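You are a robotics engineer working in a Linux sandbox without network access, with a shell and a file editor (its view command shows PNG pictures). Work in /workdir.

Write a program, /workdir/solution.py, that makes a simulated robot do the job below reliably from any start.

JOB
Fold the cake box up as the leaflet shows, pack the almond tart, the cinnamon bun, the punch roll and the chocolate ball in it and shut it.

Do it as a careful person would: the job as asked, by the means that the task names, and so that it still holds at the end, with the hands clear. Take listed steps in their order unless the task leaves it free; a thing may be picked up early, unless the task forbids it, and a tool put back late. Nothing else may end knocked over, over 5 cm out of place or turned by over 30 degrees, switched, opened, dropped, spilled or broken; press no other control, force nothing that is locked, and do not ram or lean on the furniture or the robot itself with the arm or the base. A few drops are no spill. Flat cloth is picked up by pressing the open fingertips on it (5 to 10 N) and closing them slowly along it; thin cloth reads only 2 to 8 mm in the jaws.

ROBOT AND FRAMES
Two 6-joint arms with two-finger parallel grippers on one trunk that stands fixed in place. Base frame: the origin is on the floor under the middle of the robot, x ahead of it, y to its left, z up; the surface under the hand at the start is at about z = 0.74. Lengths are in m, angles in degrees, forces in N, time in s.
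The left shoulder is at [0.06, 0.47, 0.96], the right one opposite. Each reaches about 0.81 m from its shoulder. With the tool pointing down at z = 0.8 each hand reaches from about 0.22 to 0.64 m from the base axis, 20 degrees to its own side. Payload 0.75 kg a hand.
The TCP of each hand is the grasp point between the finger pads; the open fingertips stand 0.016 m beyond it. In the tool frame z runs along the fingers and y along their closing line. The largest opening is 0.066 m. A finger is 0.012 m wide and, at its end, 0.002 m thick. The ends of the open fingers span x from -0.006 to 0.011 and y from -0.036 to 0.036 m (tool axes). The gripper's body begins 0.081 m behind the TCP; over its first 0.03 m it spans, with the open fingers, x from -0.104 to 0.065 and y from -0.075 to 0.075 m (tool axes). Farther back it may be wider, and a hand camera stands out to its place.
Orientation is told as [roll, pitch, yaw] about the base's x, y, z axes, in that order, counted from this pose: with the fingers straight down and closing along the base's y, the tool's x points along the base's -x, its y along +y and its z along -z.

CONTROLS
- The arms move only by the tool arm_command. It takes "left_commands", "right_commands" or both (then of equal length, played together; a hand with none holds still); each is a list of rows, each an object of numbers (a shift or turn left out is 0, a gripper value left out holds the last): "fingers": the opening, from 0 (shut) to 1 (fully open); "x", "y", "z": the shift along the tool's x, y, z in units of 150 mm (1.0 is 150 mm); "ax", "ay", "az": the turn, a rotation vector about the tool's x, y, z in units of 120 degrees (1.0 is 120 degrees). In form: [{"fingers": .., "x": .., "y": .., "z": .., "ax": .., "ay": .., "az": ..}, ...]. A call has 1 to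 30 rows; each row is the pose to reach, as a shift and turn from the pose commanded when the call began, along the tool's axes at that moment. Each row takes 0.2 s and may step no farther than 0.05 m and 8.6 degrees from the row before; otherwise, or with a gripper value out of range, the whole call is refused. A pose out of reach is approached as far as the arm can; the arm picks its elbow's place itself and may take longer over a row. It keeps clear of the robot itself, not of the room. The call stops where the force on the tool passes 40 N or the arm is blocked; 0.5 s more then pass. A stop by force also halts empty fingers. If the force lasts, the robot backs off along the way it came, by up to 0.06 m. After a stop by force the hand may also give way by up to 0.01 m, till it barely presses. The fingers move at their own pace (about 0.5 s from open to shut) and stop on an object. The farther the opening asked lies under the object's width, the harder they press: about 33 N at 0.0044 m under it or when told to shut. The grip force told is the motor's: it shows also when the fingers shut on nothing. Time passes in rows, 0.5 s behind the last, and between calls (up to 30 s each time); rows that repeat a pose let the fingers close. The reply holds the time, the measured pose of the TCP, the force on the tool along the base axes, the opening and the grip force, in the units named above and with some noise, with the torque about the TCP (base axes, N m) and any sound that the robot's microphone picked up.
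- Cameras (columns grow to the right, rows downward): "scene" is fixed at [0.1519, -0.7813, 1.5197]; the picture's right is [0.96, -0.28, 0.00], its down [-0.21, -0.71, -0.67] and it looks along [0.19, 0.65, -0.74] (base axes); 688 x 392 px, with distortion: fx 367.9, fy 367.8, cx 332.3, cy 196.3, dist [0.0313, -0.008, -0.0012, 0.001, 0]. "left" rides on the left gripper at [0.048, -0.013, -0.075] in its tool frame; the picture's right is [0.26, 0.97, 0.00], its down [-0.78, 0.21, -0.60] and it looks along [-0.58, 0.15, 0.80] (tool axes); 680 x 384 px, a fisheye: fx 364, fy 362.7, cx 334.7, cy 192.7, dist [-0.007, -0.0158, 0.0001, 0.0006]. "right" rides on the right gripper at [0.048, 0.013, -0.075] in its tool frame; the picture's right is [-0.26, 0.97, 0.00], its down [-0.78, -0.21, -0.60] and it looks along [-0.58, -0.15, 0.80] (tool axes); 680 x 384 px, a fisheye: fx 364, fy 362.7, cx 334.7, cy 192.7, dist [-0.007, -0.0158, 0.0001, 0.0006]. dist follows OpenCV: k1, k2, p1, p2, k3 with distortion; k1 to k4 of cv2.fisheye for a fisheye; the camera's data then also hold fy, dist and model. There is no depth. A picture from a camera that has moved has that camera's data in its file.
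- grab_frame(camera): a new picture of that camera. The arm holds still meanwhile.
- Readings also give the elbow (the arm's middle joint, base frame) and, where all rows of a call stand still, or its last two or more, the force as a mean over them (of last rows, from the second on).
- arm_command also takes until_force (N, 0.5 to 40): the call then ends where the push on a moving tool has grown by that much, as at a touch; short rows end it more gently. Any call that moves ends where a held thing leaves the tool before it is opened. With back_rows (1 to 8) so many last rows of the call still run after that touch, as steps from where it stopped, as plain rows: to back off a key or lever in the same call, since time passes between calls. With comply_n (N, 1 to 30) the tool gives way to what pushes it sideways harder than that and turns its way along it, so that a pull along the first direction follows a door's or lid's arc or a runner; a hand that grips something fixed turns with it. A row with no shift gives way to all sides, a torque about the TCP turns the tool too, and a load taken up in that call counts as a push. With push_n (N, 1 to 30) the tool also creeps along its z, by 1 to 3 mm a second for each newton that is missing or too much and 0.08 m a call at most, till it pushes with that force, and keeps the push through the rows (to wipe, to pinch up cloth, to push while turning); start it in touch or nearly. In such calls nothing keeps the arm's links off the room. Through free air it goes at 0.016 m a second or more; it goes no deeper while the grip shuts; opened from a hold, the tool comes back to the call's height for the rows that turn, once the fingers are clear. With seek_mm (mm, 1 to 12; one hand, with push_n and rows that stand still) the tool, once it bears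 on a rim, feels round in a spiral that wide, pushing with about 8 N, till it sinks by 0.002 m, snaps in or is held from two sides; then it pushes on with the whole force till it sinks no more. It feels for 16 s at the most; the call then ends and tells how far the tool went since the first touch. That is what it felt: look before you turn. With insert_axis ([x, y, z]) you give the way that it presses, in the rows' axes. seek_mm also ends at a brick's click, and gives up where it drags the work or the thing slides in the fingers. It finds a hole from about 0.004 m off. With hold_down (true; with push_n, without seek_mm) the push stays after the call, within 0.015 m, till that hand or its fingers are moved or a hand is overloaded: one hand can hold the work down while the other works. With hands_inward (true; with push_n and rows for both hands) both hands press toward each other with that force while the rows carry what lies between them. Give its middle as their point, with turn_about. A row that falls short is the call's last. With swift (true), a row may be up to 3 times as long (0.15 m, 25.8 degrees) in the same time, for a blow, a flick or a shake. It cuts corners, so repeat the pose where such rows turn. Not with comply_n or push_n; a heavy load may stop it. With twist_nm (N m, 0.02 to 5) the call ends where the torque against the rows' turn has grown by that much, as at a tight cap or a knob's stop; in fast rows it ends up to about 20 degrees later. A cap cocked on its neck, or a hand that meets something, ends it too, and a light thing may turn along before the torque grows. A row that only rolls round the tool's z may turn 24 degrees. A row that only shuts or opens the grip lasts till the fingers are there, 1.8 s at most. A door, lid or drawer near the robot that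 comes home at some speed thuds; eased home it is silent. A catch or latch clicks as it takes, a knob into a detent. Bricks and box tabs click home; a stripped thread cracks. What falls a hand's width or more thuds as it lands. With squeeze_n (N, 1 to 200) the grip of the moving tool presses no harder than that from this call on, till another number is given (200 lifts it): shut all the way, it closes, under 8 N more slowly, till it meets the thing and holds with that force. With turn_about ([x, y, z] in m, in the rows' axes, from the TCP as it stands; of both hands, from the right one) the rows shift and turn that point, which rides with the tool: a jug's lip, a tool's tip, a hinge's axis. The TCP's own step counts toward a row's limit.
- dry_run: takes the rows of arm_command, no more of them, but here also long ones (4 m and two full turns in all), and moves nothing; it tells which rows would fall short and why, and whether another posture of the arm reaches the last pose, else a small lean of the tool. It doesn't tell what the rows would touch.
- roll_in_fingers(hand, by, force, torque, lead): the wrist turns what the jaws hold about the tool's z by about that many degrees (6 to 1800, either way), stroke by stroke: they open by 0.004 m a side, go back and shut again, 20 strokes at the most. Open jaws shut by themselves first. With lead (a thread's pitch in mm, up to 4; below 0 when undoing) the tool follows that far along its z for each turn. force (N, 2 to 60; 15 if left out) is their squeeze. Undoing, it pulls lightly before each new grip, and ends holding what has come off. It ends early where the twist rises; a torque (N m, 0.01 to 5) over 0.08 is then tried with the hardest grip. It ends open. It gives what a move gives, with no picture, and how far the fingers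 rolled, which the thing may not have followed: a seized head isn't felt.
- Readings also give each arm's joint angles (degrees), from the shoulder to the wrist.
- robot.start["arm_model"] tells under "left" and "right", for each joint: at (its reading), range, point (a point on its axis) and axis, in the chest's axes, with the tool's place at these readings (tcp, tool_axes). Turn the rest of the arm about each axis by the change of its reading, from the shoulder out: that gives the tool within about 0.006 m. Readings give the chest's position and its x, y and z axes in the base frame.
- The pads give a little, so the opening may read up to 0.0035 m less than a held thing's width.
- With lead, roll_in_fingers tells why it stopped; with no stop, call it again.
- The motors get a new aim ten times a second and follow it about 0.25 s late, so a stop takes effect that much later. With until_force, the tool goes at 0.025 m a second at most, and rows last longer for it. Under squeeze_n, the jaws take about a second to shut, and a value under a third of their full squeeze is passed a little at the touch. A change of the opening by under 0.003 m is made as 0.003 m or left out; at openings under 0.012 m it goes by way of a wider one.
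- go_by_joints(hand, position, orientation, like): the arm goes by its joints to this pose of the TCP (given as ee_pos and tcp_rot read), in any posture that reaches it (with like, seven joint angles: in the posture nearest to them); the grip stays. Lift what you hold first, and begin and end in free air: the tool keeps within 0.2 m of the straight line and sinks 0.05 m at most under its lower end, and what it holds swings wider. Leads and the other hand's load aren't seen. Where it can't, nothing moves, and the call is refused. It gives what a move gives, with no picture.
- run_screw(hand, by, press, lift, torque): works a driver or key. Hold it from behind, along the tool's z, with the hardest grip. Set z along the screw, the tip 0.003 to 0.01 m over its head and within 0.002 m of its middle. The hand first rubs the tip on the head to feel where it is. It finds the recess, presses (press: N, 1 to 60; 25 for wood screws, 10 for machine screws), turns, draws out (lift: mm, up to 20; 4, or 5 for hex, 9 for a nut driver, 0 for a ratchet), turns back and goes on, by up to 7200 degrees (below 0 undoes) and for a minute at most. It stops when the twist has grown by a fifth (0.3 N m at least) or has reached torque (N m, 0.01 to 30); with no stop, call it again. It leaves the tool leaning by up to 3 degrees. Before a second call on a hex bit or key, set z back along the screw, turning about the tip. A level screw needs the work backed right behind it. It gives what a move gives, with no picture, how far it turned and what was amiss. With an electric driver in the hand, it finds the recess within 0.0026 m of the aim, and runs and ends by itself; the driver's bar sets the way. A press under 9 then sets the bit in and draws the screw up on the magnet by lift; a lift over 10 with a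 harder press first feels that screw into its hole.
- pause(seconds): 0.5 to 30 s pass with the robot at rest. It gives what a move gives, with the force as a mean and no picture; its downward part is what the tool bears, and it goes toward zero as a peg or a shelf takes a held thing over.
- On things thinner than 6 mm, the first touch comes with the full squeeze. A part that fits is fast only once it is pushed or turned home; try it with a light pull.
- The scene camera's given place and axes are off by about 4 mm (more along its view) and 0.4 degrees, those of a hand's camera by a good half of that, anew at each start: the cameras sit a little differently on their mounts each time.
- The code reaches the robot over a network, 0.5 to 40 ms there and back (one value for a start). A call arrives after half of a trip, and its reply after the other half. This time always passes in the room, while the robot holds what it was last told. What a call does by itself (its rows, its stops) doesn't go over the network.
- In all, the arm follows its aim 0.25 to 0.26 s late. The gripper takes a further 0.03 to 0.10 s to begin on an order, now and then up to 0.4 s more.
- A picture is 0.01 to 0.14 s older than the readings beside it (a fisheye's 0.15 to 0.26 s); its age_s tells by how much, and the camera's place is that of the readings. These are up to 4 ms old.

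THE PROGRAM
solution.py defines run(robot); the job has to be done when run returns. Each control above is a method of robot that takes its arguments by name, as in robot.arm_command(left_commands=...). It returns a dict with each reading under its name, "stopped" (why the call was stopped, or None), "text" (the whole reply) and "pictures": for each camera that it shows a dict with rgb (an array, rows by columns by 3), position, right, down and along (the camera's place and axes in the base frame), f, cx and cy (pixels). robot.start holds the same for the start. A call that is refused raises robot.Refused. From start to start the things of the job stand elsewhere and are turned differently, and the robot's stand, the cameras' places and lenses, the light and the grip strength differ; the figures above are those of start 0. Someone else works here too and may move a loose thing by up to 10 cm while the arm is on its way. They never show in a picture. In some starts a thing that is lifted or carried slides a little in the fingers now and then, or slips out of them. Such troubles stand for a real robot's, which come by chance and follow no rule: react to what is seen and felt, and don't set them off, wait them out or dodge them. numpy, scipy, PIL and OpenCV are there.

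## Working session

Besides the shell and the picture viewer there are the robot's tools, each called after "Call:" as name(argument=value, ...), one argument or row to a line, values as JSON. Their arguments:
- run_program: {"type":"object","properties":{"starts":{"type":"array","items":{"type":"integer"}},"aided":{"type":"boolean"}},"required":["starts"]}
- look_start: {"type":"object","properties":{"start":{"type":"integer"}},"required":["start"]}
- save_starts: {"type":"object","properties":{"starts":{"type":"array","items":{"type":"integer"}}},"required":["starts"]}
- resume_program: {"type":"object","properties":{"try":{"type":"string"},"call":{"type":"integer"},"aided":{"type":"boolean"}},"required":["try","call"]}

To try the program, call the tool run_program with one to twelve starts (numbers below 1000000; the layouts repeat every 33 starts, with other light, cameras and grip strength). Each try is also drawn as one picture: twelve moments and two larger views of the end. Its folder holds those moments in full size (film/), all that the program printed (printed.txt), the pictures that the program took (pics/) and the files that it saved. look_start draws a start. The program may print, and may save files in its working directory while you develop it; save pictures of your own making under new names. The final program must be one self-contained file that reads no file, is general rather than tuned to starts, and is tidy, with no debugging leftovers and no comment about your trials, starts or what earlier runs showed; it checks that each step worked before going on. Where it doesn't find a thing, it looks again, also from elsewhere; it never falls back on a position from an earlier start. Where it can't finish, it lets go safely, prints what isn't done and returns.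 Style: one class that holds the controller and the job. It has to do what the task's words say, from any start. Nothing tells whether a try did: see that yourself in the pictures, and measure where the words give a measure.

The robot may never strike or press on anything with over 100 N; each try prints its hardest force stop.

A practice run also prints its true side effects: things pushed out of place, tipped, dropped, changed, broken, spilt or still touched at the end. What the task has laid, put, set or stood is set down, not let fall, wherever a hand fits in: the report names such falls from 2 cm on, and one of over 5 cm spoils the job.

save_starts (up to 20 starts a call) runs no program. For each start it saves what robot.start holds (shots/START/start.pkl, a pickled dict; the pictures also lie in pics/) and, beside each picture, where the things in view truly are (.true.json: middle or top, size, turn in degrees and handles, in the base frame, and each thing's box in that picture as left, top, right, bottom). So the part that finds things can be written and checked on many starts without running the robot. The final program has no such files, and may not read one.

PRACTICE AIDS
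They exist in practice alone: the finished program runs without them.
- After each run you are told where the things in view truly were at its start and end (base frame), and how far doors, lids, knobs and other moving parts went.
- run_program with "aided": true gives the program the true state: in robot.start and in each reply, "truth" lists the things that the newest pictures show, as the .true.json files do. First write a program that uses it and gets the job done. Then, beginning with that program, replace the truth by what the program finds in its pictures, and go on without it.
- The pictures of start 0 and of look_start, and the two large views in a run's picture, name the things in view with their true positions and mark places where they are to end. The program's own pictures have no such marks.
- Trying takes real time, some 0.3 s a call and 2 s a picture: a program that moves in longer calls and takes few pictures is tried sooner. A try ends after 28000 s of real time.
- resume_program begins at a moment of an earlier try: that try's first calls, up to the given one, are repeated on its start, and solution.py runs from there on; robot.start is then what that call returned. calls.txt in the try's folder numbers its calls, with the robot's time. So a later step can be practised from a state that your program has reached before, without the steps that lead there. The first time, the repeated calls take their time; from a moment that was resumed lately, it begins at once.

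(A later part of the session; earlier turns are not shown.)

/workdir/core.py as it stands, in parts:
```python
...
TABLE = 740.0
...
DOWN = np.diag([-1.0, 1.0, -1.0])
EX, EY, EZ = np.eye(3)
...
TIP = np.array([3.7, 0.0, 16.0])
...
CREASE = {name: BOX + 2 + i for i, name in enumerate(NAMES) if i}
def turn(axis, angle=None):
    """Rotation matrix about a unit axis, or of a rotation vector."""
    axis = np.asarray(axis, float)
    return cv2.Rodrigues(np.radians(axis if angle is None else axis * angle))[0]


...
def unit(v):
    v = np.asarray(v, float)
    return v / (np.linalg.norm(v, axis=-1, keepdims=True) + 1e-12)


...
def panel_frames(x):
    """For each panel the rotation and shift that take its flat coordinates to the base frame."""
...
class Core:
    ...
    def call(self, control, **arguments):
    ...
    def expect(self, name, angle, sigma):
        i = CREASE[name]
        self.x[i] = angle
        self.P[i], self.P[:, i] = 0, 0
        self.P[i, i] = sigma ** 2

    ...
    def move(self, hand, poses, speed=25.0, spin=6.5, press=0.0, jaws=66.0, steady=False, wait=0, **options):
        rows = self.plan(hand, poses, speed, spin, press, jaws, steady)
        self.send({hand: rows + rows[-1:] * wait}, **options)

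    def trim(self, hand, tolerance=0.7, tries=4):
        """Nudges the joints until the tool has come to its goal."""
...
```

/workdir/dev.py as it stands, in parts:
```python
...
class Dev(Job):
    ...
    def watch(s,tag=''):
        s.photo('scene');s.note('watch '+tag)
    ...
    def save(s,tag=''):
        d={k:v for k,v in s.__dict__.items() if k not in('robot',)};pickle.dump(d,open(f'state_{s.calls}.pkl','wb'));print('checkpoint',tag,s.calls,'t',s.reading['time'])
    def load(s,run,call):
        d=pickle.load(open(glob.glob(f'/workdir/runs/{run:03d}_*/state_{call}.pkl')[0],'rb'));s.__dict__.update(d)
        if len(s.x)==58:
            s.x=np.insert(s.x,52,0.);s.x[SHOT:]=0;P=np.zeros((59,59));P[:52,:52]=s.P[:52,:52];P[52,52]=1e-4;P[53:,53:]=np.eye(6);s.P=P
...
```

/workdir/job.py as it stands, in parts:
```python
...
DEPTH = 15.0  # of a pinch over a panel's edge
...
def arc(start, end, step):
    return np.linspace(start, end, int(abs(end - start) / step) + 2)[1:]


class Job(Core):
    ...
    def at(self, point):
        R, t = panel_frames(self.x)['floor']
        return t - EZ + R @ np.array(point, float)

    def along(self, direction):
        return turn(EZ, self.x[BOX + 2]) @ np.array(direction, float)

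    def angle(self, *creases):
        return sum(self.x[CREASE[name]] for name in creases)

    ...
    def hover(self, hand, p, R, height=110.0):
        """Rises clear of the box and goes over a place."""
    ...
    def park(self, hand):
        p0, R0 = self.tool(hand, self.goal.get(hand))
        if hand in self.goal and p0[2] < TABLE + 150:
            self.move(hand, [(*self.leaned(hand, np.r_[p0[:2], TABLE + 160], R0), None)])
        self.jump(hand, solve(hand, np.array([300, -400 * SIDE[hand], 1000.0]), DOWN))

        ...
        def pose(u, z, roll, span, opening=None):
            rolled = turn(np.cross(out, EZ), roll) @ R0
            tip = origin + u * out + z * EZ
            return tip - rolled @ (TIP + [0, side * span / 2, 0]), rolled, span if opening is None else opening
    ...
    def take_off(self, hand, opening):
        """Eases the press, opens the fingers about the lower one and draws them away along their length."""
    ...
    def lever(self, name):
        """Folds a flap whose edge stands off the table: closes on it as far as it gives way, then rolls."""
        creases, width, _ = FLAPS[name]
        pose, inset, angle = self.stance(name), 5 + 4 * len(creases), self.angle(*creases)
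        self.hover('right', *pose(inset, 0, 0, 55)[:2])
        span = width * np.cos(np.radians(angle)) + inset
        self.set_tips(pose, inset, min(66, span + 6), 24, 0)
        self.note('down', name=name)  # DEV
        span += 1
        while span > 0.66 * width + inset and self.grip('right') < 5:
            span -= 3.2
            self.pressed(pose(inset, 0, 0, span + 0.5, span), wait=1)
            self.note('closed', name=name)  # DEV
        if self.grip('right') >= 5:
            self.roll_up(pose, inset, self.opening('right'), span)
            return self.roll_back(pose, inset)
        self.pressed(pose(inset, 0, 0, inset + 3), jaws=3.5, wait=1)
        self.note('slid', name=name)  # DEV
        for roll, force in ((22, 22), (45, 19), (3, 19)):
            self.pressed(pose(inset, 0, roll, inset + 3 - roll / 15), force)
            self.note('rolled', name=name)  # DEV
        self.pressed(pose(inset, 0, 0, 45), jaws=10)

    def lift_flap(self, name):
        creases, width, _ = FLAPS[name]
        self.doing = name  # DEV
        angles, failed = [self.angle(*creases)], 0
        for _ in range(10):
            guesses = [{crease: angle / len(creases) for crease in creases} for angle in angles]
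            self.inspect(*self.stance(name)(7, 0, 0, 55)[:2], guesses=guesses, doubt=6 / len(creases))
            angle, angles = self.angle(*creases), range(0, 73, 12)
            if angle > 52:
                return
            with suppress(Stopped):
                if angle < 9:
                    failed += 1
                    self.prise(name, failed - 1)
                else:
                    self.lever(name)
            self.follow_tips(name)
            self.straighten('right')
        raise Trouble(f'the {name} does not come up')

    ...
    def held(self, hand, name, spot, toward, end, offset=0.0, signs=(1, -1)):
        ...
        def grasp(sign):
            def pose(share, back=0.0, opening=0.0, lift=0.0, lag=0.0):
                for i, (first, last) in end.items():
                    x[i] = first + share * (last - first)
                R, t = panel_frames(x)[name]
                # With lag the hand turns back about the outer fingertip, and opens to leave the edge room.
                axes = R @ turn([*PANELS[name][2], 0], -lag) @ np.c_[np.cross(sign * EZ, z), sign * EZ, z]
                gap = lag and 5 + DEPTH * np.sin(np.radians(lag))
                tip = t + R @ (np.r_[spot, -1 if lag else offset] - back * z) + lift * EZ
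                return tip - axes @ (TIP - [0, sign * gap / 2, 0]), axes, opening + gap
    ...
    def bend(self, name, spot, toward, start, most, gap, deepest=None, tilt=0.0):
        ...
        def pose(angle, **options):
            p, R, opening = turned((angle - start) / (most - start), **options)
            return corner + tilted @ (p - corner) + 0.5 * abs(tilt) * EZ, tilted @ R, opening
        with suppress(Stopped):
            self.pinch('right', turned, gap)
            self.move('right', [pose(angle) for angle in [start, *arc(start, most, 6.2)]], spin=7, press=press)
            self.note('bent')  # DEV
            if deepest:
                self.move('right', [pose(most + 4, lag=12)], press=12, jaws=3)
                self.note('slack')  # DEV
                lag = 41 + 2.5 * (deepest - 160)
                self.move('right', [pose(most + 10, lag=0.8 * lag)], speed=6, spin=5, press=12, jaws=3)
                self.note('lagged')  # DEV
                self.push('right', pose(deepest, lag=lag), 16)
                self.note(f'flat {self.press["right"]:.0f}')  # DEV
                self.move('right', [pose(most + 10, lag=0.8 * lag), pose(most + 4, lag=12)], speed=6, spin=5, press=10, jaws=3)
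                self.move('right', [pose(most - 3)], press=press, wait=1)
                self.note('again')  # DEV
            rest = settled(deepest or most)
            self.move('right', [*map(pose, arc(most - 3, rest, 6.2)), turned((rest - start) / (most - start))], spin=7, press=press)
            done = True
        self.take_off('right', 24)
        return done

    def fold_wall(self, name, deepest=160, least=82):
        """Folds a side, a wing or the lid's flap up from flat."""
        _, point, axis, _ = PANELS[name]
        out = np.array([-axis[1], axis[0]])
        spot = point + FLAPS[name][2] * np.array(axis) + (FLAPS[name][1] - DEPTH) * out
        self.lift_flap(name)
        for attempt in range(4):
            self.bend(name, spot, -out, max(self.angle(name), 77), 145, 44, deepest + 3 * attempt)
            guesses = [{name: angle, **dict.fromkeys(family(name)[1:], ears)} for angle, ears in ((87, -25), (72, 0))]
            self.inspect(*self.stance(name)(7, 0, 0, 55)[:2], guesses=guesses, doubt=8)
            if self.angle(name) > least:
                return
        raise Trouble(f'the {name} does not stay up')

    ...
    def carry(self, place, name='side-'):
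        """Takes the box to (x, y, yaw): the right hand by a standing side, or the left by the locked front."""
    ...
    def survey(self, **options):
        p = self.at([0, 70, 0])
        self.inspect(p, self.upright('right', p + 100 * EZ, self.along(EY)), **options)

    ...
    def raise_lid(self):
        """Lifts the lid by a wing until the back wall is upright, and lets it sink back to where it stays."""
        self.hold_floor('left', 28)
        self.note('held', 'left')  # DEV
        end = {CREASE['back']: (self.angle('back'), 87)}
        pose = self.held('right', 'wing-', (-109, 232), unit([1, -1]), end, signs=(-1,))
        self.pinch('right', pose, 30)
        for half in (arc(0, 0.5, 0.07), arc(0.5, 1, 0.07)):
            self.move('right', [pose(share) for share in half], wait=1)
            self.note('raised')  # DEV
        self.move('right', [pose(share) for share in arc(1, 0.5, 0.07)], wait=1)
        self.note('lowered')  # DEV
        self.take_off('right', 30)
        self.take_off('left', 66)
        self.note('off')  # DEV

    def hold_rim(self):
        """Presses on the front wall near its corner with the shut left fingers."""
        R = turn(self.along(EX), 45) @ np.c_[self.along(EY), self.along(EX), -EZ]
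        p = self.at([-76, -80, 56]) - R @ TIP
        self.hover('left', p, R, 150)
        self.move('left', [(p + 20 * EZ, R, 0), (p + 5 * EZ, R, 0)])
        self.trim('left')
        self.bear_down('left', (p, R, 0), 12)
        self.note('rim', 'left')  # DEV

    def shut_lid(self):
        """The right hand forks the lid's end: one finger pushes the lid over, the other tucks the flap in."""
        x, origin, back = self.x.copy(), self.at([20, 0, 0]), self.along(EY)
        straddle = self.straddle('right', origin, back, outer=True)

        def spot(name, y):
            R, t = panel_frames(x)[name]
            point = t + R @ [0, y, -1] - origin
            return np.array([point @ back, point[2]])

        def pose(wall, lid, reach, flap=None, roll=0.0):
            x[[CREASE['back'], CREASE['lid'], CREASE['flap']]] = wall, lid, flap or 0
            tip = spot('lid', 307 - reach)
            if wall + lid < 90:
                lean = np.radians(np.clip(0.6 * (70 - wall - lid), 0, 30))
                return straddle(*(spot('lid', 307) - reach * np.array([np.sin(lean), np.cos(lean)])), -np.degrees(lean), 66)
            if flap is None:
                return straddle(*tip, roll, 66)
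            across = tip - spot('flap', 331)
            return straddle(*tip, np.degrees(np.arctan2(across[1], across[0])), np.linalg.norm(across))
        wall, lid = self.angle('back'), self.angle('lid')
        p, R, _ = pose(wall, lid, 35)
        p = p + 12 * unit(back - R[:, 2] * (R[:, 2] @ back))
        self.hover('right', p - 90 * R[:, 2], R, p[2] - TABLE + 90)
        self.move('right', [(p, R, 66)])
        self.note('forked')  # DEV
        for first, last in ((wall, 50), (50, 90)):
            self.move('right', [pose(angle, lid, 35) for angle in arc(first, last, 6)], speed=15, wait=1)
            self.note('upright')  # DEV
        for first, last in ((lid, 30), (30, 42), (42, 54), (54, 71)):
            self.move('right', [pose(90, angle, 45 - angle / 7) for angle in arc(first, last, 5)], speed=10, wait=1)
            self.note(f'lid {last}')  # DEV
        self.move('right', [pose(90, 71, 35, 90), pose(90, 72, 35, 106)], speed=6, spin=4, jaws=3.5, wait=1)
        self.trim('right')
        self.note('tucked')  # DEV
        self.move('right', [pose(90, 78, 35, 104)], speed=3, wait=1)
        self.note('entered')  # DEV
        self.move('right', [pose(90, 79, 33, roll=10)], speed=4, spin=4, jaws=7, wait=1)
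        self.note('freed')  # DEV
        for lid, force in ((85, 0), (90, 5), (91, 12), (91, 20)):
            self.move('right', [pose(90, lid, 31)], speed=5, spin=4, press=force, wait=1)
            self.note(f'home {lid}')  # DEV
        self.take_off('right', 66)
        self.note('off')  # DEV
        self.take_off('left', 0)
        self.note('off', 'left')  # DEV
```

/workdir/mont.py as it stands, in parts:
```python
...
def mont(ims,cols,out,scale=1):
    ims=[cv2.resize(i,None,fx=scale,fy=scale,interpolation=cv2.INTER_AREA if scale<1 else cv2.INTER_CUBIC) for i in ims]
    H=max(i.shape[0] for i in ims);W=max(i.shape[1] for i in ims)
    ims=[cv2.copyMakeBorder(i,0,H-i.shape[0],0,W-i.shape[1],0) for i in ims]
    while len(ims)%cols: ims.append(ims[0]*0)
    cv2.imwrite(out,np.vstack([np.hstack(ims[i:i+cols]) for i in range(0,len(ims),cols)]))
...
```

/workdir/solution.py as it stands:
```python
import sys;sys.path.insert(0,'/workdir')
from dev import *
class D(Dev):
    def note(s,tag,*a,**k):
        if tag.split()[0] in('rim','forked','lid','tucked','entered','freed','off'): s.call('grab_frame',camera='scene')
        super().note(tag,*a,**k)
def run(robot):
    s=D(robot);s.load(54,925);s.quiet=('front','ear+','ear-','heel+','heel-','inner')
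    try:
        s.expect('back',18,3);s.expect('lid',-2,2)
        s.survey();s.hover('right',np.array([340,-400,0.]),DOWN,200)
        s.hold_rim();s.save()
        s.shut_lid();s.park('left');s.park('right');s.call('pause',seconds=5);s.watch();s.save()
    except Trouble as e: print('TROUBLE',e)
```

Call:
resume_program(
  try="054_start28",
  call=925,
  aided=true,
)

```text
start 28: the program ran to its end; ended at 1211 s after 49 calls; force stops 0; side effects: none; picture: runs/055_start28/film.png
truly, at the start (base frame, m): cake box middle [0.349, -0.249, 0.741], turned 167.0 degrees; almond tart middle [0.412, 0.036, 0.752], turned 81.0 degrees; cake box inside top [0.349, -0.25, 0.742], turned 167.0 degrees; cinnamon bun middle [0.583, 0.078, 0.753], turned -101.0 degrees; punch roll middle [0.266, 0.167, 0.752], turned 53.0 degrees; chocolate ball middle [0.298, 0.084, 0.756], turned -142.0 degrees; cake box right side middle [0.242, -0.225, 0.741], turned to -0.0 degrees (shut 90.0, open 0.0); cake box front wall middle [0.374, -0.138, 0.741], turned to -0.0 degrees (shut 90.0, open 0.0); cake box back wall middle [0.324, -0.359, 0.741], turned to -0.0 degrees (shut 90.0, open 0.0); cake box left side middle [0.456, -0.273, 0.741], turned to -0.0 degrees (shut 90.0, open 0.0); cake box right front ear middle [0.267, -0.113, 0.741], turned to -0.0 degrees (shut 90.0, open 0.0); cake box inner wall middle [0.386, -0.083, 0.741], turned to -0.0 degrees (shut 90.0, open 0.0); cake box wall top middle [0.38, -0.111, 0.741], turned to -0.0 degrees (shut 90.0, open 0.0); cake box right back ear middle [0.218, -0.334, 0.741], turned to 0.0 degrees (shut 90.0, open 0.0); cake box left front ear middle [0.481, -0.162, 0.741], turned to -0.0 degrees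 (shut 90.0, open 0.0); cake box left back ear middle [0.431, -0.382, 0.741], turned to 0.0 degrees (shut 90.0, open 0.0)
truly, at the end (base frame, m): cake box middle [0.341, -0.122, 0.741], turned 176.0 degrees; almond tart middle [0.419, 0.063, 0.752], turned 84.0 degrees; cake box inside top [0.341, -0.123, 0.742], turned 176.0 degrees; cinnamon bun middle [0.583, 0.078, 0.753], turned -101.0 degrees; punch roll middle [0.266, 0.167, 0.752], turned 53.0 degrees; chocolate ball middle [0.298, 0.084, 0.756], turned -142.0 degrees; cake box lid middle [0.339, -0.151, 0.846], turned to 57.5 degrees (shut 90.0, open 0.0); cake box back wall middle [0.335, -0.212, 0.767], turned to 83.2 degrees (shut 90.0, open 0.0); cake box right back ear middle [0.28, -0.204, 0.767], turned to 89.2 degrees (shut 90.0, open 0.0); cake box left back ear middle [0.391, -0.211, 0.767], turned to 89.2 degrees (shut 90.0, open 0.0); cake box right lid wing middle [0.259, -0.13, 0.832], turned to 87.9 degrees (shut 90.0, open 0.0); cake box right side middle [0.257, -0.117, 0.767], turned to 89.4 degrees (shut 90.0, open 0.0); cake box left side middle [0.424, -0.127, 0.767], turned to 89.4 degrees (shut 90.0, open 0.0); cake box wall top middle [0.346, -0.037, 0.793], turned to 92.8 degrees (shut 90.0, open 0.0); cake box front wall middle [0.346, -0.035, 0.767], turned to 89.5 degrees (shut 90.0, open 0.0)
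truly, parts that move: cake box right side turns from 90 (shut) to 0 (open) degrees: -0 at the start, -0 to 91.4 on the way, 89.4 at the end; cake box front wall turns from 90 (shut) to 0 (open) degrees: -0 at the start, -0 to 90.5 on the way, 89.5 at the end; cake box back wall turns from 90 (shut) to 0 (open) degrees: -0 at the start, -3 to 83.2 on the way, 83.2 at the end; cake box left side turns from 90 (shut) to 0 (open) degrees: -0 at the start, -0 to 91.4 on the way, 89.4 at the end; cake box right front ear turns from 90 (shut) to 0 (open) degrees: -0 at the start, -0 to 90.9 on the way, 89.6 at the end; cake box inner wall turns from 90 (shut) to 0 (open) degrees: -0 at the start, -0 to 97.4 on the way, 86.4 at the end; cake box wall top turns from 90 (shut) to 0 (open) degrees: -0 at the start, -0 to 92.8 on the way, 92.8 at the end; cake box right back ear turns from 90 (shut) to 0 (open) degrees: 0 at the start, 0 to 89.2 on the way, 89.2 at the end
9.5 163.8] op 65.9 g 0.1 F [ 4.  8. -0.] | box [ 337.6 -131.5  179.7] 0 top 82 lid 28 flap 91 side+ 89 side- 89 wing+ 84 wing- 94
[947] lid 42: tips [ 19.2 -59.7 149. ] [ 19.3   6.2 149.1] op 65.9 g 0.3 F [ 4.  8. -0.] | box [ 337.6 -131.3  179.7] 0 top 82 lid 40 flap 91 side+ 89 side- 89 wing+ 85 wing- 94
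[949] lid 54: tips [ 18.6 -78.6 130.1] [ 18.9 -12.7 130.3] op 65.9 g 0.4 F [3. 7. 0.] | box [ 337.6 -131.3  179.7] 0 top 82 lid 52 flap 91 side+ 89 side- 89 wing+ 87 wing- 94
[951] lid 71: tips [ 18.7 -99.9  97.7] [ 19.  -34.   97.8] op 65.9 g 0.1 F [4. 8. 2.] | box [ 337.6 -131.3  179.7] 0 top 82 lid 70 flap 91 side+ 89 side- 89 wing+ 87 wing- 94
[957] tucked: tips [ 22.  -71.6  78.8] [ 22.1 -36.1  92.8] op 38.1 g 0.3 F [ -7. -10.  -2.] | box [ 337.7 -131.3  179.6] 0 top 82 lid 77 flap 105 side+ 89 side- 89 wing+ 88 wing- 94
[959] entered: tips [ 20.4 -73.9  72.6] [ 20.8 -39.8  90.1] op 38.3 g 0.1 F [ 6. 14.  9.] | box [ 338.6 -131.9  179.7] 1 top 84 lid 79 flap 103 side+ 89 side- 89 wing+ 88 wing- 94
[961] freed: tips [ 23.2 -91.5  63.3] [ 24.5 -27.7  76.3] op 65.1 g 0.1 F [-5. -5. -4.] | box [ 345.7 -127.1  179.9] 0 top 87 lid 81 flap 99 side+ 89 side- 89 wing+ 88 wing- 93
[962] home 85: tips [  28.8 -100.4   71.3] [ 25.3 -34.6  71.4] op 65.9 g 1.3 F [-3. -6.  2.] | box [ 341.1 -122.6  176.5] 0 top 87 lid 82 flap 121 side+ 89 side- 89 wing+ 88 wing- 93
[963] home 90: tips [  29.  -100.4   68.5] [ 25.2 -34.6  68.2] op 65.9 g 1.2 F [ 4.  4. 28.] | box [ 340.9 -122.3  176.3] 0 top 90 lid 84 flap 135 side+ 89 side- 89 wing+ 88 wing- 93
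[964] home 91: tips [  29.3 -100.3   68.5] [ 25.3 -34.6  68. ] op 65.9 g 1.5 F [ 6. 11. 29.] | box [ 341.1 -122.3  176.2] 0 top 91 lid 84 flap 135 side+ 89 side- 89 wing+ 88 wing- 93
[965] home 91: tips [  29.3 -100.3   68.4] [ 25.3 -34.6  67.9] op 65.9 g 0.9 F [ 5. 10. 33.] | box [ 341.1 -122.3  176.2] 0 top 92 lid 84 flap 134 side+ 89 side- 89 wing+ 88 wing- 93
[967] off: tips [  28.8 -101.2  147.6] [ 24.8 -35.7 146.6] op 65.6 g 0.0 F [-0.  0. -3.] | box [ 341.1 -122.2  176.2] 0 top 93 lid 86 flap 120 side+ 89 side- 89 wing+ 88 wing- 93
[969] off: tips [ -72.7 -110.3  120.1] [ -72.7 -110.3  120.1] op 0.0 g 22.7 F [-7.  7. -4.] | box [ 340.7 -122.1  176.5] 0 top 93 lid 60 flap 94 side+ 89 side- 89 wing+ 88 wing- 93
[974] watch : tips [ 30.7 248.5 243.2] [ 24.5 313.8 244.3] op 65.6 g 0.0 F [-5. -3.  1.] | box [ 340.6 -122.1  176.5] 0 top 93 back 83 lid 58 flap 94 side+ 89 side- 89 wing+ 88 wing- 93
checkpoint  974 t 1211.4
```

```bash
cd /workdir && cut -c1-220 runs/055_start28/printed.txt | head -9; ls runs/055_start28/pics | grep png; python3 - <<'E'
import cv2,glob,numpy as np
from mont import mont
f=sorted(glob.glob('runs/055_start28/pics/*scene*.png'))[1:]
ims=[]
for x in f:
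    i=cv2.imread(x)[90:290,220:420];i=(255*(i/255.)**0.7).astype(np.uint8);ims.append(cv2.resize(i,None,fx=1.7,fy=1.7,interpolation=cv2.INTER_CUBIC))
mont(ims,4,'v/a.png')
E
```

```text
[929] see right 0.94 box [ 336.4 -134.   179.7] err [-1.2 -0.5  0. ] {'top': (85, 82), 'inner': (90, 97), 'wing+': (89, 84)} 
[938] rim: tips [-74.9 -75.9  58.4] [-74.9 -75.9  58.4] op 0.0 g 22.2 F [ 6. -8. 10.] | box [ 338.2 -132.   180.1] 0 top 82 flap 91 side- 89 wing+ 84 wing- 94
checkpoint  938 t 1165.8
[941] forked: tips [ 23.8 236.8  58.1] [ 24.  293.7  24.8] op 65.9 g 0.1 F [-1.  1.  3.] | box [ 338.1 -131.7  180. ] 0 top 82 back 18 flap 91 side- 89 wing+ 84 wing- 94
[942] upright: tips [ 21.1 163.4 147. ] [ 21.6 227.6 132.1] op 65.9 g 0.1 F [-1.  1. -4.] | box [ 338.  -131.6  179.8] 0 top 82 back 39 lid 11 flap 91 side- 89 wing+ 84 wing- 94
[943] upright: tips [ 20.4  30.3 184.8] [ 21.   96.2 185.2] op 65.9 g 0.2 F [ 4.  5. -1.] | box [ 338.1 -131.9  180. ] 0 top 82 back 77 lid 14 flap 91 side- 89 wing+ 84 wing- 94
[945] lid 30: tips [ 19.2 -36.4 163.5] [ 19.8  29.5 163.8] op 65.9 g 0.1 F [ 4.  8. -0.] | box [ 337.6 -131.5  179.7] 0 top 82 lid 28 flap 91 side+ 89 side- 89 wing+ 84 wing- 94
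[947] lid 42: tips [ 19.2 -59.7 149. ] [ 19.3   6.2 149.1] op 65.9 g 0.3 F [ 4.  8. -0.] | box [ 337.6 -131.3  179.7] 0 top 82 lid 40 flap 91 side+ 89 side- 89 wing+ 85 wing- 94
[949] lid 54: tips [ 18.6 -78.6 130.1] [ 18.9 -12.7 130.3] op 65.9 g 0.4 F [3. 7. 0.] | box [ 337.6 -131.3  179.7] 0 top 82 lid 52 flap 91 side+ 89 side- 89 wing+ 87 wing- 94
1002_scene.png
1006_right.png
1015_scene.png
1018_scene.png
1022_scene.png
1024_scene.png
1026_scene.png
1028_scene.png
1034_scene.png
1036_scene.png
1038_scene.png
1044_scene.png
1046_scene.png
1051_scene.png
```

View /workdir/v/a.png

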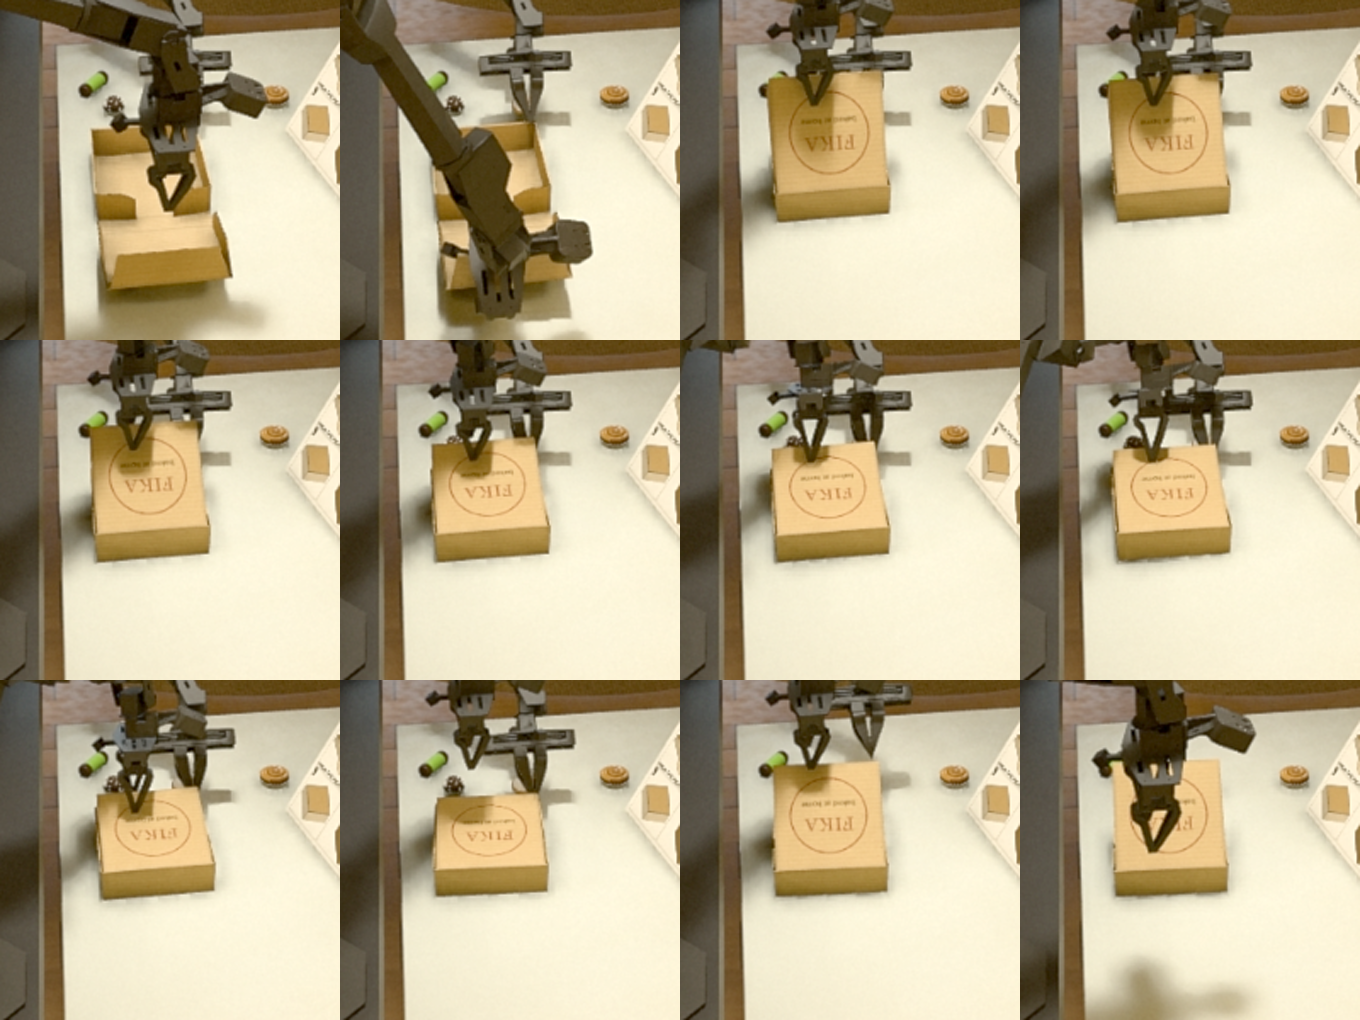

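```bash
cd /workdir && python3 - <<'E'
j=open('job.py').read()
j=j.replace("""        R = turn(self.along(EX), 45) @ np.c_[self.along(EY), self.along(EX), -EZ]
        p = self.at([-76, -80, 56]) - R @ TIP
""","""        R = turn(EZ, 18) @ turn(self.along(EX), 42) @ np.c_[self.along(EY), self.along(EX), -EZ]
        p = self.at([75, -84, 57]) - R @ TIP
""")
j=j.replace("self.at([20, 0, 0]), self.along(EY)","self.at([-25, 0, 0]), self.along(EY)")
j=j.replace("""        self.move('right', [pose(90, 79, 33, roll=10)], speed=4, spin=4, jaws=7, wait=1)
""","""        self.take_off('left', 0)
        self.move('right', [pose(90, 79, 33, roll=10)], speed=4, spin=4, jaws=7, wait=1)
""")
j=j.replace("""        self.take_off('left', 0)
        self.note('off', 'left')  # DEV
""","")
open('job.py','w').write(j)
E
sed -i "s/'rim','forked','lid','tucked','entered','freed','off'/'rim','tucked','entered','freed','home','off'/" solution.py; tail -c 1200 job.py
```

```text
     self.move('right', [(p, R, 66)])
        self.note('forked')  # DEV
        for first, last in ((wall, 50), (50, 90)):
            self.move('right', [pose(angle, lid, 35) for angle in arc(first, last, 6)], speed=15, wait=1)
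            self.note('upright')  # DEV
        for first, last in ((lid, 30), (30, 42), (42, 54), (54, 71)):
            self.move('right', [pose(90, angle, 45 - angle / 7) for angle in arc(first, last, 5)], speed=10, wait=1)
            self.note(f'lid {last}')  # DEV
        self.move('right', [pose(90, 71, 35, 90), pose(90, 72, 35, 106)], speed=6, spin=4, jaws=3.5, wait=1)
        self.trim('right')
        self.note('tucked')  # DEV
        self.move('right', [pose(90, 78, 35, 104)], speed=3, wait=1)
        self.note('entered')  # DEV
        self.take_off('left', 0)
        self.move('right', [pose(90, 79, 33, roll=10)], speed=4, spin=4, jaws=7, wait=1)
        self.note('freed')  # DEV
        for lid, force in ((85, 0), (90, 5), (91, 12), (91, 20)):
            self.move('right', [pose(90, lid, 31)], speed=5, spin=4, press=force, wait=1)
            self.note(f'home {lid}')  # DEV
        self.take_off('right', 66)
        self.note('off')  # DEV
```

Call:
resume_program(
  try="054_start28",
  call=925,
  aided=true,
)

```text
start 28: the program ran to its end; ended at 1213 s after 48 calls; force stops 0; side effects: none; picture: runs/056_start28/film.png
truly, at the start (base frame, m): cake box middle [0.349, -0.249, 0.741], turned 167.0 degrees; almond tart middle [0.412, 0.036, 0.752], turned 81.0 degrees; cake box inside top [0.349, -0.25, 0.742], turned 167.0 degrees; cinnamon bun middle [0.583, 0.078, 0.753], turned -101.0 degrees; punch roll middle [0.266, 0.167, 0.752], turned 53.0 degrees; chocolate ball middle [0.298, 0.084, 0.756], turned -142.0 degrees; cake box right side middle [0.242, -0.225, 0.741], turned to -0.0 degrees (shut 90.0, open 0.0); cake box front wall middle [0.374, -0.138, 0.741], turned to -0.0 degrees (shut 90.0,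 open 0.0); cake box back wall middle [0.324, -0.359, 0.741], turned to -0.0 degrees (shut 90.0, open 0.0); cake box left side middle [0.456, -0.273, 0.741], turned to -0.0 degrees (shut 90.0, open 0.0); cake box right front ear middle [0.267, -0.113, 0.741], turned to -0.0 degrees (shut 90.0, open 0.0); cake box inner wall middle [0.386, -0.083, 0.741], turned to -0.0 degrees (shut 90.0, open 0.0); cake box wall top middle [0.38, -0.111, 0.741], turned to -0.0 degrees (shut 90.0, open 0.0); cake box right back ear middle [0.218, -0.334, 0.741], turned to 0.0 degrees (shut 90.0, open 0.0); cake box left front ear middle [0.481, -0.162, 0.741], turned to -0.0 degrees (shut 90.0, open 0.0); cake box left back ear middle [0.431, -0.382, 0.741], turned to 0.0 degrees (shut 90.0, open 0.0)
truly, at the end (base frame, m): cake box middle [0.339, -0.132, 0.741], turned -179.0 degrees; almond tart middle [0.419, 0.063, 0.752], turned 84.0 degrees; cake box inside top [0.339, -0.133, 0.742], turned -179.0 degrees; cinnamon bun middle [0.583, 0.078, 0.753], turned -101.0 degrees; punch roll middle [0.266, 0.167, 0.752], turned 53.0 degrees; chocolate ball middle [0.298, 0.084, 0.756], turned -142.0 degrees; cake box right back ear middle [0.285, -0.218, 0.767], turned to 89.3 degrees (shut 90.0, open 0.0); cake box back wall middle [0.341, -0.221, 0.767], turned to 84.5 degrees (shut 90.0, open 0.0); cake box lid middle [0.34, -0.153, 0.838], turned to 63.0 degrees (shut 90.0, open 0.0); cake box right lid wing middle [0.259, -0.141, 0.822], turned to 88.1 degrees (shut 90.0, open 0.0); cake box right side middle [0.256, -0.133, 0.767], turned to 89.3 degrees (shut 90.0, open 0.0); cake box lid flap middle [0.338, -0.073, 0.863], turned to 93.7 degrees (shut 90.0, open 0.0); cake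 box left side middle [0.423, -0.13, 0.767], turned to 89.3 degrees (shut 90.0, open 0.0); cake box wall top middle [0.338, -0.047, 0.793], turned to 81.7 degrees (shut 90.0, open 0.0); cake box right front ear middle [0.283, -0.048, 0.767], turned to 89.6 degrees (shut 90.0, open 0.0); cake box front wall middle [0.338, -0.045, 0.767], turned to 89.5 degrees (shut 90.0, open 0.0)
truly, parts that move: cake box right side turns from 90 (shut) to 0 (open) degrees: -0 at the start, -0 to 89.3 on the way, 89.3 at the end; cake box front wall turns from 90 (shut) to 0 (open) degrees: -0 at the start, -0 to 90.5 on the way, 89.5 at the end; cake box back wall turns from 90 (shut) to 0 (open) degrees: -0 at the start, -0 to 84.5 on the way, 84.5 at the end; cake box left side turns from 90 (shut) to 0 (open) degrees: -0 at the start, -0 to 89.3 on the way, 89.3 at the end; cake box right front ear turns from 90 (shut) to 0 (open) degrees: -0 at the start, -0 to 90.9 on the way, 89.6 at the end; cake box inner wall turns from 90 (shut) to 0 (open) degrees: -0 at the start, -0 to 97.4 on the way, 97.4 at the end; cake box wall top turns from 90 (shut) to 0 (open) degrees: -0 at the start, -0 to 81.7 on the way, 81.7 at the end; cake box right back ear turns from 90 (shut) to 0 (open) degrees: 0 at the start, 0 to 89.3 on the way, 89.3 at the end
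4 184.8] [-24.5  94.3 184.9] op 65.9 g 0.9 F [ 5.  6. -1.] | box [ 338.4 -134.1  179.7] 0 top 82 lid 14 flap 91 side+ 89 wing+ 84 wing- 94
[943] lid 30: tips [-25.4 -37.7 163.5] [-24.6  28.2 164. ] op 65.9 g 0.1 F [5. 7. 0.] | box [ 338.7 -134.   179.9] 0 top 82 lid 28 flap 91 side+ 89 side- 89 wing+ 84 wing- 94
[944] lid 42: tips [-25.2 -61.9 148.9] [-24.2   4.  149.5] op 65.9 g 0.7 F [5. 8. 0.] | box [ 338.9 -133.8  180.1] 0 top 82 lid 41 flap 91 side+ 89 side- 89 wing+ 85 wing- 94
[945] lid 54: tips [-26.  -80.5 130.6] [-25.1 -14.6 130.5] op 65.9 g 0.3 F [7. 8. 1.] | box [ 338.9 -133.6  180.1] 0 top 82 lid 53 flap 91 side+ 89 side- 89 wing+ 87 wing- 94
[946] lid 71: tips [ -26.  -101.6   97.8] [-25.2 -35.7  97.7] op 65.9 g 0.1 F [5. 8. 1.] | box [ 339.4 -133.4  180.3] 0 top 82 lid 70 flap 91 side+ 89 side- 89 wing+ 87 wing- 94
[952] tucked: tips [-23.4 -75.   81.6] [-22.8 -39.8  95.4] op 37.8 g 0.0 F [ 0.  1. -3.] | box [ 339.4 -133.6  180.3] 0 top 82 lid 75 flap 99 side+ 89 side- 89 wing+ 88 wing- 94
[954] entered: tips [-24.7 -75.7  66.3] [-24.1 -42.   83.5] op 37.8 g 0.5 F [ 6. 13.  1.] | box [ 338.9 -133.6  180.1] 0 top 82 lid 81 flap 100 side+ 89 side- 89 wing+ 88 wing- 93
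[957] freed: tips [ -23.4 -106.5   68.9] [-21.8 -41.6  80.2] op 65.9 g 0.1 F [ -8. -10.  -2.] | box [ 340.4 -131.3  181. ] 0 top 82 lid 80 flap 95 side+ 89 side- 89 wing+ 88 wing- 93
[959] home 85: tips [ -23.  -111.7   65.6] [-21.5 -45.8  65.9] op 65.9 g 0.1 F [-4. -9. -2.] | box [ 340.4 -131.3  181. ] 0 top 82 lid 85 flap 94 side+ 89 side- 89 wing+ 88 wing- 93
[961] home 90: tips [ -22.3 -111.6   51.5] [-21.2 -45.7  51.6] op 65.9 g 0.1 F [-1. -1.  2.] | box [ 340.3 -131.1  180.8] 0 top 82 lid 91 flap 94 side+ 89 side- 89 wing+ 88 wing- 93
[963] home 91: tips [ -22.2 -111.1   49.9] [-21.2 -45.3  50. ] op 65.9 g 0.2 F [ 1. -2.  8.] | box [ 340.3 -131.1  180.8] 0 top 82 lid 92 flap 94 side+ 89 side- 89 wing+ 88 wing- 93
[965] home 91: tips [ -22.2 -110.8   49.7] [-21.2 -45.2  49.8] op 65.6 g 0.0 F [ 2.  0. 14.] | box [ 340.3 -131.1  180.8] 0 top 82 lid 92 flap 94 side+ 89 side- 89 wing+ 88 wing- 93
[967] off: tips [ -22.6 -111.9  127.3] [-21.6 -46.  127.5] op 65.9 g 0.0 F [-1. -1. -3.] | box [ 339.4 -131.7  181. ] 0 top 82 lid 67 flap 94 side+ 89 side- 89 wing+ 88 wing- 93
[973] watch : tips [ 48.2 236.  243.6] [ 47.2 301.8 244.5] op 65.9 g 0.0 F [-5. -2.  1.] | box [ 339.5 -131.8  181. ] 0 top 82 back 84 lid 63 flap 94 side+ 89 side- 89 wing+ 88 wing- 93
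checkpoint  973 t 1213.5
```

```bash
cd /workdir && python3 - <<'E'
j=open('job.py').read()
j=j.replace("""        for roll, force in ((22, 22), (45, 19), (3, 19)):
""","""        # The lid's flap is folded no farther than it has to be, since its spring holds the lid shut.
        for roll, force in ((16, 22), (3, 19)) if name == 'flap' else ((22, 22), (45, 19), (3, 19)):
""")
j=j.replace("            if angle > 52:\n","            if angle > (43 if name == 'flap' else 52):\n")
j=j.replace("gap = lag and 5 + DEPTH * np.sin(np.radians(lag))","gap = lag and 4 + 23 * np.sin(np.radians(lag))")
a=j.index("                self.move('right', [pose(most + 4, lag=12)], press=12, jaws=3)");b=j.index("                self.move('right', [pose(most - 3)]")
j=j[:a]+'''                slack = [pose(most + 4, lag=12), pose(most + 14, lag=35), pose(deepest - 7, lag=deepest - 108)]
                self.move('right', slack[:1], press=12, jaws=3.1)
                self.note('slack')  # DEV
                self.move('right', slack[1:], speed=6, spin=5, press=12, jaws=3.1)
                self.note('lagged')  # DEV
                self.push('right', pose(deepest, lag=deepest - 100), 12)
                self.note(f'flat {self.press["right"]:.0f}')  # DEV
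                self.move('right', slack[::-1], speed=6, spin=5, press=10, jaws=3.1)
'''+j[b:]
j=j.replace("max(self.angle(name), 77), 145, 44","max(self.angle(name), 77), 135, 44")
a=j.index("    def shut_lid(")
j=j[:a]+'''    def shut_lid(self):
        """The right hand forks the lid's end: one finger pushes the lid over, the other tucks the flap in."""
        x, origin, back = self.x.copy(), self.at([-25, 0, 0]), self.along(EY)
        straddle = self.straddle('right', origin, back, outer=True)

        def spot(name, y):
            R, t = panel_frames(x)[name]
            point = t + R @ [0, y, -1] - origin
            return np.array([point @ back, point[2]])

        def push(wall, lid, reach=21, roll=0.0, span=66):
            x[[CREASE['back'], CREASE['lid']]] = wall, lid
            if wall + lid >= 90:
                return straddle(*spot('lid', 307 - reach), roll, span)
            lean = np.clip(0.7 * (70 - wall - lid), 0, 35)
            return straddle(*(spot('lid', 307) - (reach + lean / 4) * turn(EZ, lean)[1::-1, 0]), -lean, span)

        def tuck(lid, flap, reach, touch):
            x[[CREASE['back'], CREASE['lid'], CREASE['flap']]] = 86, lid, flap
            tip = spot('lid', 307 - reach)
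            across = tip - spot('flap', 307 + touch)
            return straddle(*tip, np.degrees(np.arctan2(across[1], across[0])), np.linalg.norm(across))
        wall, lid, flap = self.angle('back'), self.angle('lid'), self.angle('flap')
        p, R, _ = push(wall, lid)
        p = p + 12 * unit(back - R[:, 2] * (R[:, 2] @ back))
        self.hover('right', p - 90 * R[:, 2], R, p[2] - TABLE + 90)
        self.move('right', [(p, R, 66)])
        self.note('forked')  # DEV
        for first, last in ((wall, 50), (50, 90)):
            self.move('right', [push(angle, lid) for angle in arc(first, last, 6)], speed=15, wait=1)
            self.note('upright')  # DEV
        for first, last in ((lid, 30), (30, 50), (50, 69)):
            self.move('right', [push(90, angle, 26 - angle / 12) for angle in arc(first, last, 5)], speed=10, wait=1)
            self.note(f'lid {last}')  # DEV
        self.move('right', [push(88, 71, 20, span=50)], jaws=4)
        self.note('over')  # DEV
        for share in arc(0, 1, 0.26):
            self.move('right', [tuck(73, flap + share * (102 - flap), 20 + 15 * share, 34 - 9 * share)], speed=4, spin=4, jaws=3.1, wait=1)
            self.note('tucking')  # DEV
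        self.trim('right')
        self.note('tucked')  # DEV
        self.move('right', [tuck(82, 101, 35, 24)], speed=3, wait=1)
        self.note('entered')  # DEV
        self.move('right', [push(86, 83, 33, 10)], speed=4, spin=4, jaws=7, wait=1)
        self.note('freed')  # DEV
        self.take_off('left', 0)
        for lid, force in ((89, 3), (94, 8)):
            self.move('right', [push(86, lid, 31)], speed=5, spin=4, press=force, wait=1)
            self.note(f'home {lid}')  # DEV
        self.take_off('right', 66)
        self.note('off')  # DEV
'''
j=j.replace("end = {CREASE['back']: (self.angle('back'), 87)}","end = {CREASE['back']: (self.angle('back'), 92)}")
open('job.py','w').write(j)
E
cat > solution.py <<'E'
import sys;sys.path.insert(0,'/workdir')
from dev import *
class D(Dev):
    def note(s,tag,*a,**k):
        if tag.split()[0] in('rim','tucking','tucked','entered','freed','home','off'): s.call('grab_frame',camera='scene')
        super().note(tag,*a,**k)
def run(robot):
    s=D(robot);s.load(52,514);s.quiet=('front','ear+','ear-','heel+','heel-','inner','top')
    try:
        s.lift_flap('flap');s.save()
        s.fold_wall('wing+',166);s.save()
        s.carry(np.array([395,-55,160.]));s.save()
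        s.fold_wall('wing-',166);s.save()
        s.park('right');s.carry(np.array([345,-135,180.]),'front');s.save()
        s.raise_lid();s.park('left');s.save()
        s.expect('back',20,4);s.expect('lid',-2,2)
        s.survey();s.hover('right',np.array([340,-400,0.]),DOWN,200)
        s.hold_rim();s.save()
        s.shut_lid();s.park('left');s.park('right');s.call('pause',seconds=5);s.watch();s.call('pause',seconds=20);s.watch();s.save()
    except Trouble as e: print('TROUBLE',e)
E
```

```text
(no output)
```

Call:
resume_program(
  try="052_start28",
  call=514,
  aided=true,
)

```text
start 28: the program ran to its end; ended at 1317 s after 495 calls; force stops 0; side effects: none; picture: runs/057_start28/film.png
truly, at the start (base frame, m): cake box middle [0.349, -0.249, 0.741], turned 167.0 degrees; almond tart middle [0.412, 0.036, 0.752], turned 81.0 degrees; cake box inside top [0.349, -0.25, 0.742], turned 167.0 degrees; cinnamon bun middle [0.583, 0.078, 0.753], turned -101.0 degrees; punch roll middle [0.266, 0.167, 0.752], turned 53.0 degrees; chocolate ball middle [0.298, 0.084, 0.756], turned -142.0 degrees; cake box right side middle [0.242, -0.225, 0.741], turned to -0.0 degrees (shut 90.0, open 0.0); cake box front wall middle [0.374, -0.138, 0.741], turned to -0.0 degrees (shut 90.0, open 0.0); cake box back wall middle [0.324, -0.359, 0.741], turned to -0.0 degrees (shut 90.0, open 0.0); cake box left side middle [0.456, -0.273, 0.741], turned to -0.0 degrees (shut 90.0, open 0.0); cake box right front ear middle [0.267, -0.113, 0.741], turned to -0.0 degrees (shut 90.0, open 0.0); cake box inner wall middle [0.386, -0.083, 0.741], turned to -0.0 degrees (shut 90.0, open 0.0); cake box wall top middle [0.38, -0.111, 0.741],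 turned to -0.0 degrees (shut 90.0, open 0.0); cake box right back ear middle [0.218, -0.334, 0.741], turned to 0.0 degrees (shut 90.0, open 0.0); cake box left front ear middle [0.481, -0.162, 0.741], turned to -0.0 degrees (shut 90.0, open 0.0); cake box left back ear middle [0.431, -0.382, 0.741], turned to 0.0 degrees (shut 90.0, open 0.0)
truly, at the end (base frame, m): cake box middle [0.341, -0.193, 0.741], turned 175.0 degrees; almond tart middle [0.422, 0.073, 0.752], turned 80.0 degrees; cinnamon bun middle [0.583, 0.078, 0.753], turned -101.0 degrees; punch roll middle [0.266, 0.167, 0.752], turned 53.0 degrees; chocolate ball middle [0.298, 0.084, 0.756], turned -142.0 degrees; cake box lid flap middle [0.328, -0.335, 0.962], turned to 10.3 degrees (shut 90.0, open 0.0); cake box lid middle [0.329, -0.328, 0.858], turned to 44.1 degrees (shut 90.0, open 0.0); cake box right lid wing middle [0.25, -0.3, 0.863], turned to 87.9 degrees (shut 90.0, open 0.0); cake box left lid wing middle [0.411, -0.315, 0.863], turned to 87.9 degrees (shut 90.0, open 0.0); cake box back wall middle [0.331, -0.299, 0.758], turned to 39.9 degrees (shut 90.0, open 0.0); cake box left back ear middle [0.389, -0.284, 0.767], turned to 86.1 degrees (shut 90.0, open 0.0); cake box right side middle [0.258, -0.185, 0.767], turned to 89.1 degrees (shut 90.0, open 0.0); cake box left side middle [0.425, -0.201, 0.767], turned to 89.1 degrees (shut 90.0, open 0.0); cake box wall top middle [0.349, -0.108, 0.793], turned to 80.9 degrees (shut 90.0, open 0.0); cake box inner wall middle [0.349, -0.111, 0.768], turned to 98.2 degrees (shut 90.0, open 0.0); cake box right front ear middle [0.295, -0.103, 0.767], turned to 89.6 degrees (shut 90.0, open 0.0)
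truly, parts that move: cake box right side turns from 90 (shut) to 0 (open) degrees: -0 at the start, -0 to 91.5 on the way, 89.1 at the end; cake box front wall turns from 90 (shut) to 0 (open) degrees: -0 at the start, -0 to 90.5 on the way, 89.5 at the end; cake box back wall turns from 90 (shut) to 0 (open) degrees: -0 at the start, -3 to 85.5 on the way, 39.9 at the end; cake box left side turns from 90 (shut) to 0 (open) degrees: -0 at the start, -0 to 91.4 on the way, 89.1 at the end; cake box right front ear turns from 90 (shut) to 0 (open) degrees: -0 at the start, -0 to 90.8 on the way, 89.6 at the end; cake box inner wall turns from 90 (shut) to 0 (open) degrees: -0 at the start, -0 to 98.2 on the way, 98.2 at the end; cake box wall top turns from 90 (shut) to 0 (open) degrees: -0 at the start, -0 to 85.9 on the way, 80.9 at the end; cake box right back ear turns from 90 (shut) to 0 (open) degrees: 0 at the start, 0 to 89.3 on the way, 86.1 at the end
1 side+ 89 side- 89 wing+ 87 wing- 88
[977] lid 69: tips [ -25.3 -114.1  108.1] [-24.6 -48.2 108.4] op 65.9 g 0.1 F [ 6. 10.  2.] | box [ 343.7 -132.9  179.9] 0 lid 68 flap 50 side+ 89 side- 89 wing+ 87 wing- 88
[978] over: tips [-27.3 -91.3 106.6] [-21.2 -41.2 106.7] op 50.5 g 0.1 F [-7. -9. -2.] | box [ 349.9 -128.1  187. ] 0 lid 68 flap 50 side+ 89 side- 89 wing+ 87 wing- 88
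[980] tucking: tips [-27.9 -92.6  94.9] [-22.5 -43.9 107.6] op 50.5 g 0.0 F [8. 9. 0.] | box [ 348.1 -137.   185.4] 0 lid 71 flap 52 side+ 89 side- 89 wing+ 87 wing- 88
[982] tucking: tips [-28.1 -93.9  91.1] [-24.  -49.9 105.4] op 46.4 g 0.4 F [ 7. 10.  0.] | box [ 347.  -144.6  184.5] 0 lid 72 flap 52 side+ 89 side- 89 wing+ 88 wing- 88
[984] tucking: tips [-28.3 -95.   88.1] [-24.9 -54.2 102.8] op 43.5 g 0.0 F [ 0. -0.  2.] | box [ 344.8 -154.   184. ] 0 lid 73 flap 52 side+ 89 side- 89 wing+ 88 wing- 88
[986] tucking: tips [-28.1 -95.5  89.4] [-25.8 -57.2 102.4] op 40.5 g 0.4 F [ -7. -12.  -2.] | box [ 343.1 -158.9  183.4] 0 lid 73 flap 52 side+ 89 side- 89 wing+ 88 wing- 88
[991] tucked: tips [-29.8 -98.6  89. ] [-27.8 -60.3 102.2] op 40.5 g 0.4 F [-1. -2. -4.] | box [ 341.7 -163.3  183.1] 0 lid 73 flap 52 side+ 89 side- 89 wing+ 88 wing- 88
[993] entered: tips [ -33.3 -102.4   64.2] [-30.7 -66.1  82.1] op 40.5 g 0.5 F [ 8. 12.  0.] | box [ 341.8 -163.1  183.3] 0 lid 80 flap 52 side+ 89 side- 89 wing+ 88 wing- 88
[995] freed: tips [ -33.8 -132.1   68.6] [-29.4 -67.3  80.1] op 65.9 g 0.0 F [ -8. -11.  -2.] | box [ 341.8 -161.1  183.6] 0 lid 80 flap 51 side+ 89 side- 89 wing+ 88 wing- 88
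[998] home 89: tips [ -32.9 -135.3   63. ] [-28.1 -69.6  63.6] op 65.9 g 0.1 F [-6. -9. -2.] | box [ 342.2 -160.2  183.9] 0 lid 86 flap 46 side+ 89 side- 89 wing+ 88 wing- 88
[1000] home 94: tips [ -33.1 -135.5   57. ] [-28.5 -69.8  57. ] op 65.9 g 0.1 F [-0. -1. 12.] | box [ 342.2 -160.2  183.9] 0 lid 89 flap -8 side+ 89 side- 89 wing+ 88 wing- 88
[1002] off: tips [ -33.8 -135.8  135.3] [-29.2 -70.1 135.2] op 65.9 g 0.0 F [ 0. -1. -4.] | box [ 342.3 -160.   184.1] 0 lid 68 flap 10 side+ 89 side- 89 wing+ 88 wing- 88
[1007] watch : tips [ 29.8 179.4 243.7] [ 21.5 244.8 244.6] op 65.9 g 0.1 F [-5. -3.  0.] | box [ 341.4 -192.7  174.5] 0 back 40 lid 44 flap 10 side+ 89 side- 89 wing+ 88 wing- 88
[1009] watch : tips [ 29.8 179.4 243.7] [ 21.5 244.8 244.6] op 65.9 g 0.1 F [-5. -4.  1.] | box [ 341.4 -192.7  174.5] 0 back 40 lid 44 flap 10 side+ 89 side- 89 wing+ 88 wing- 88
checkpoint  1009 t 1316.8
```

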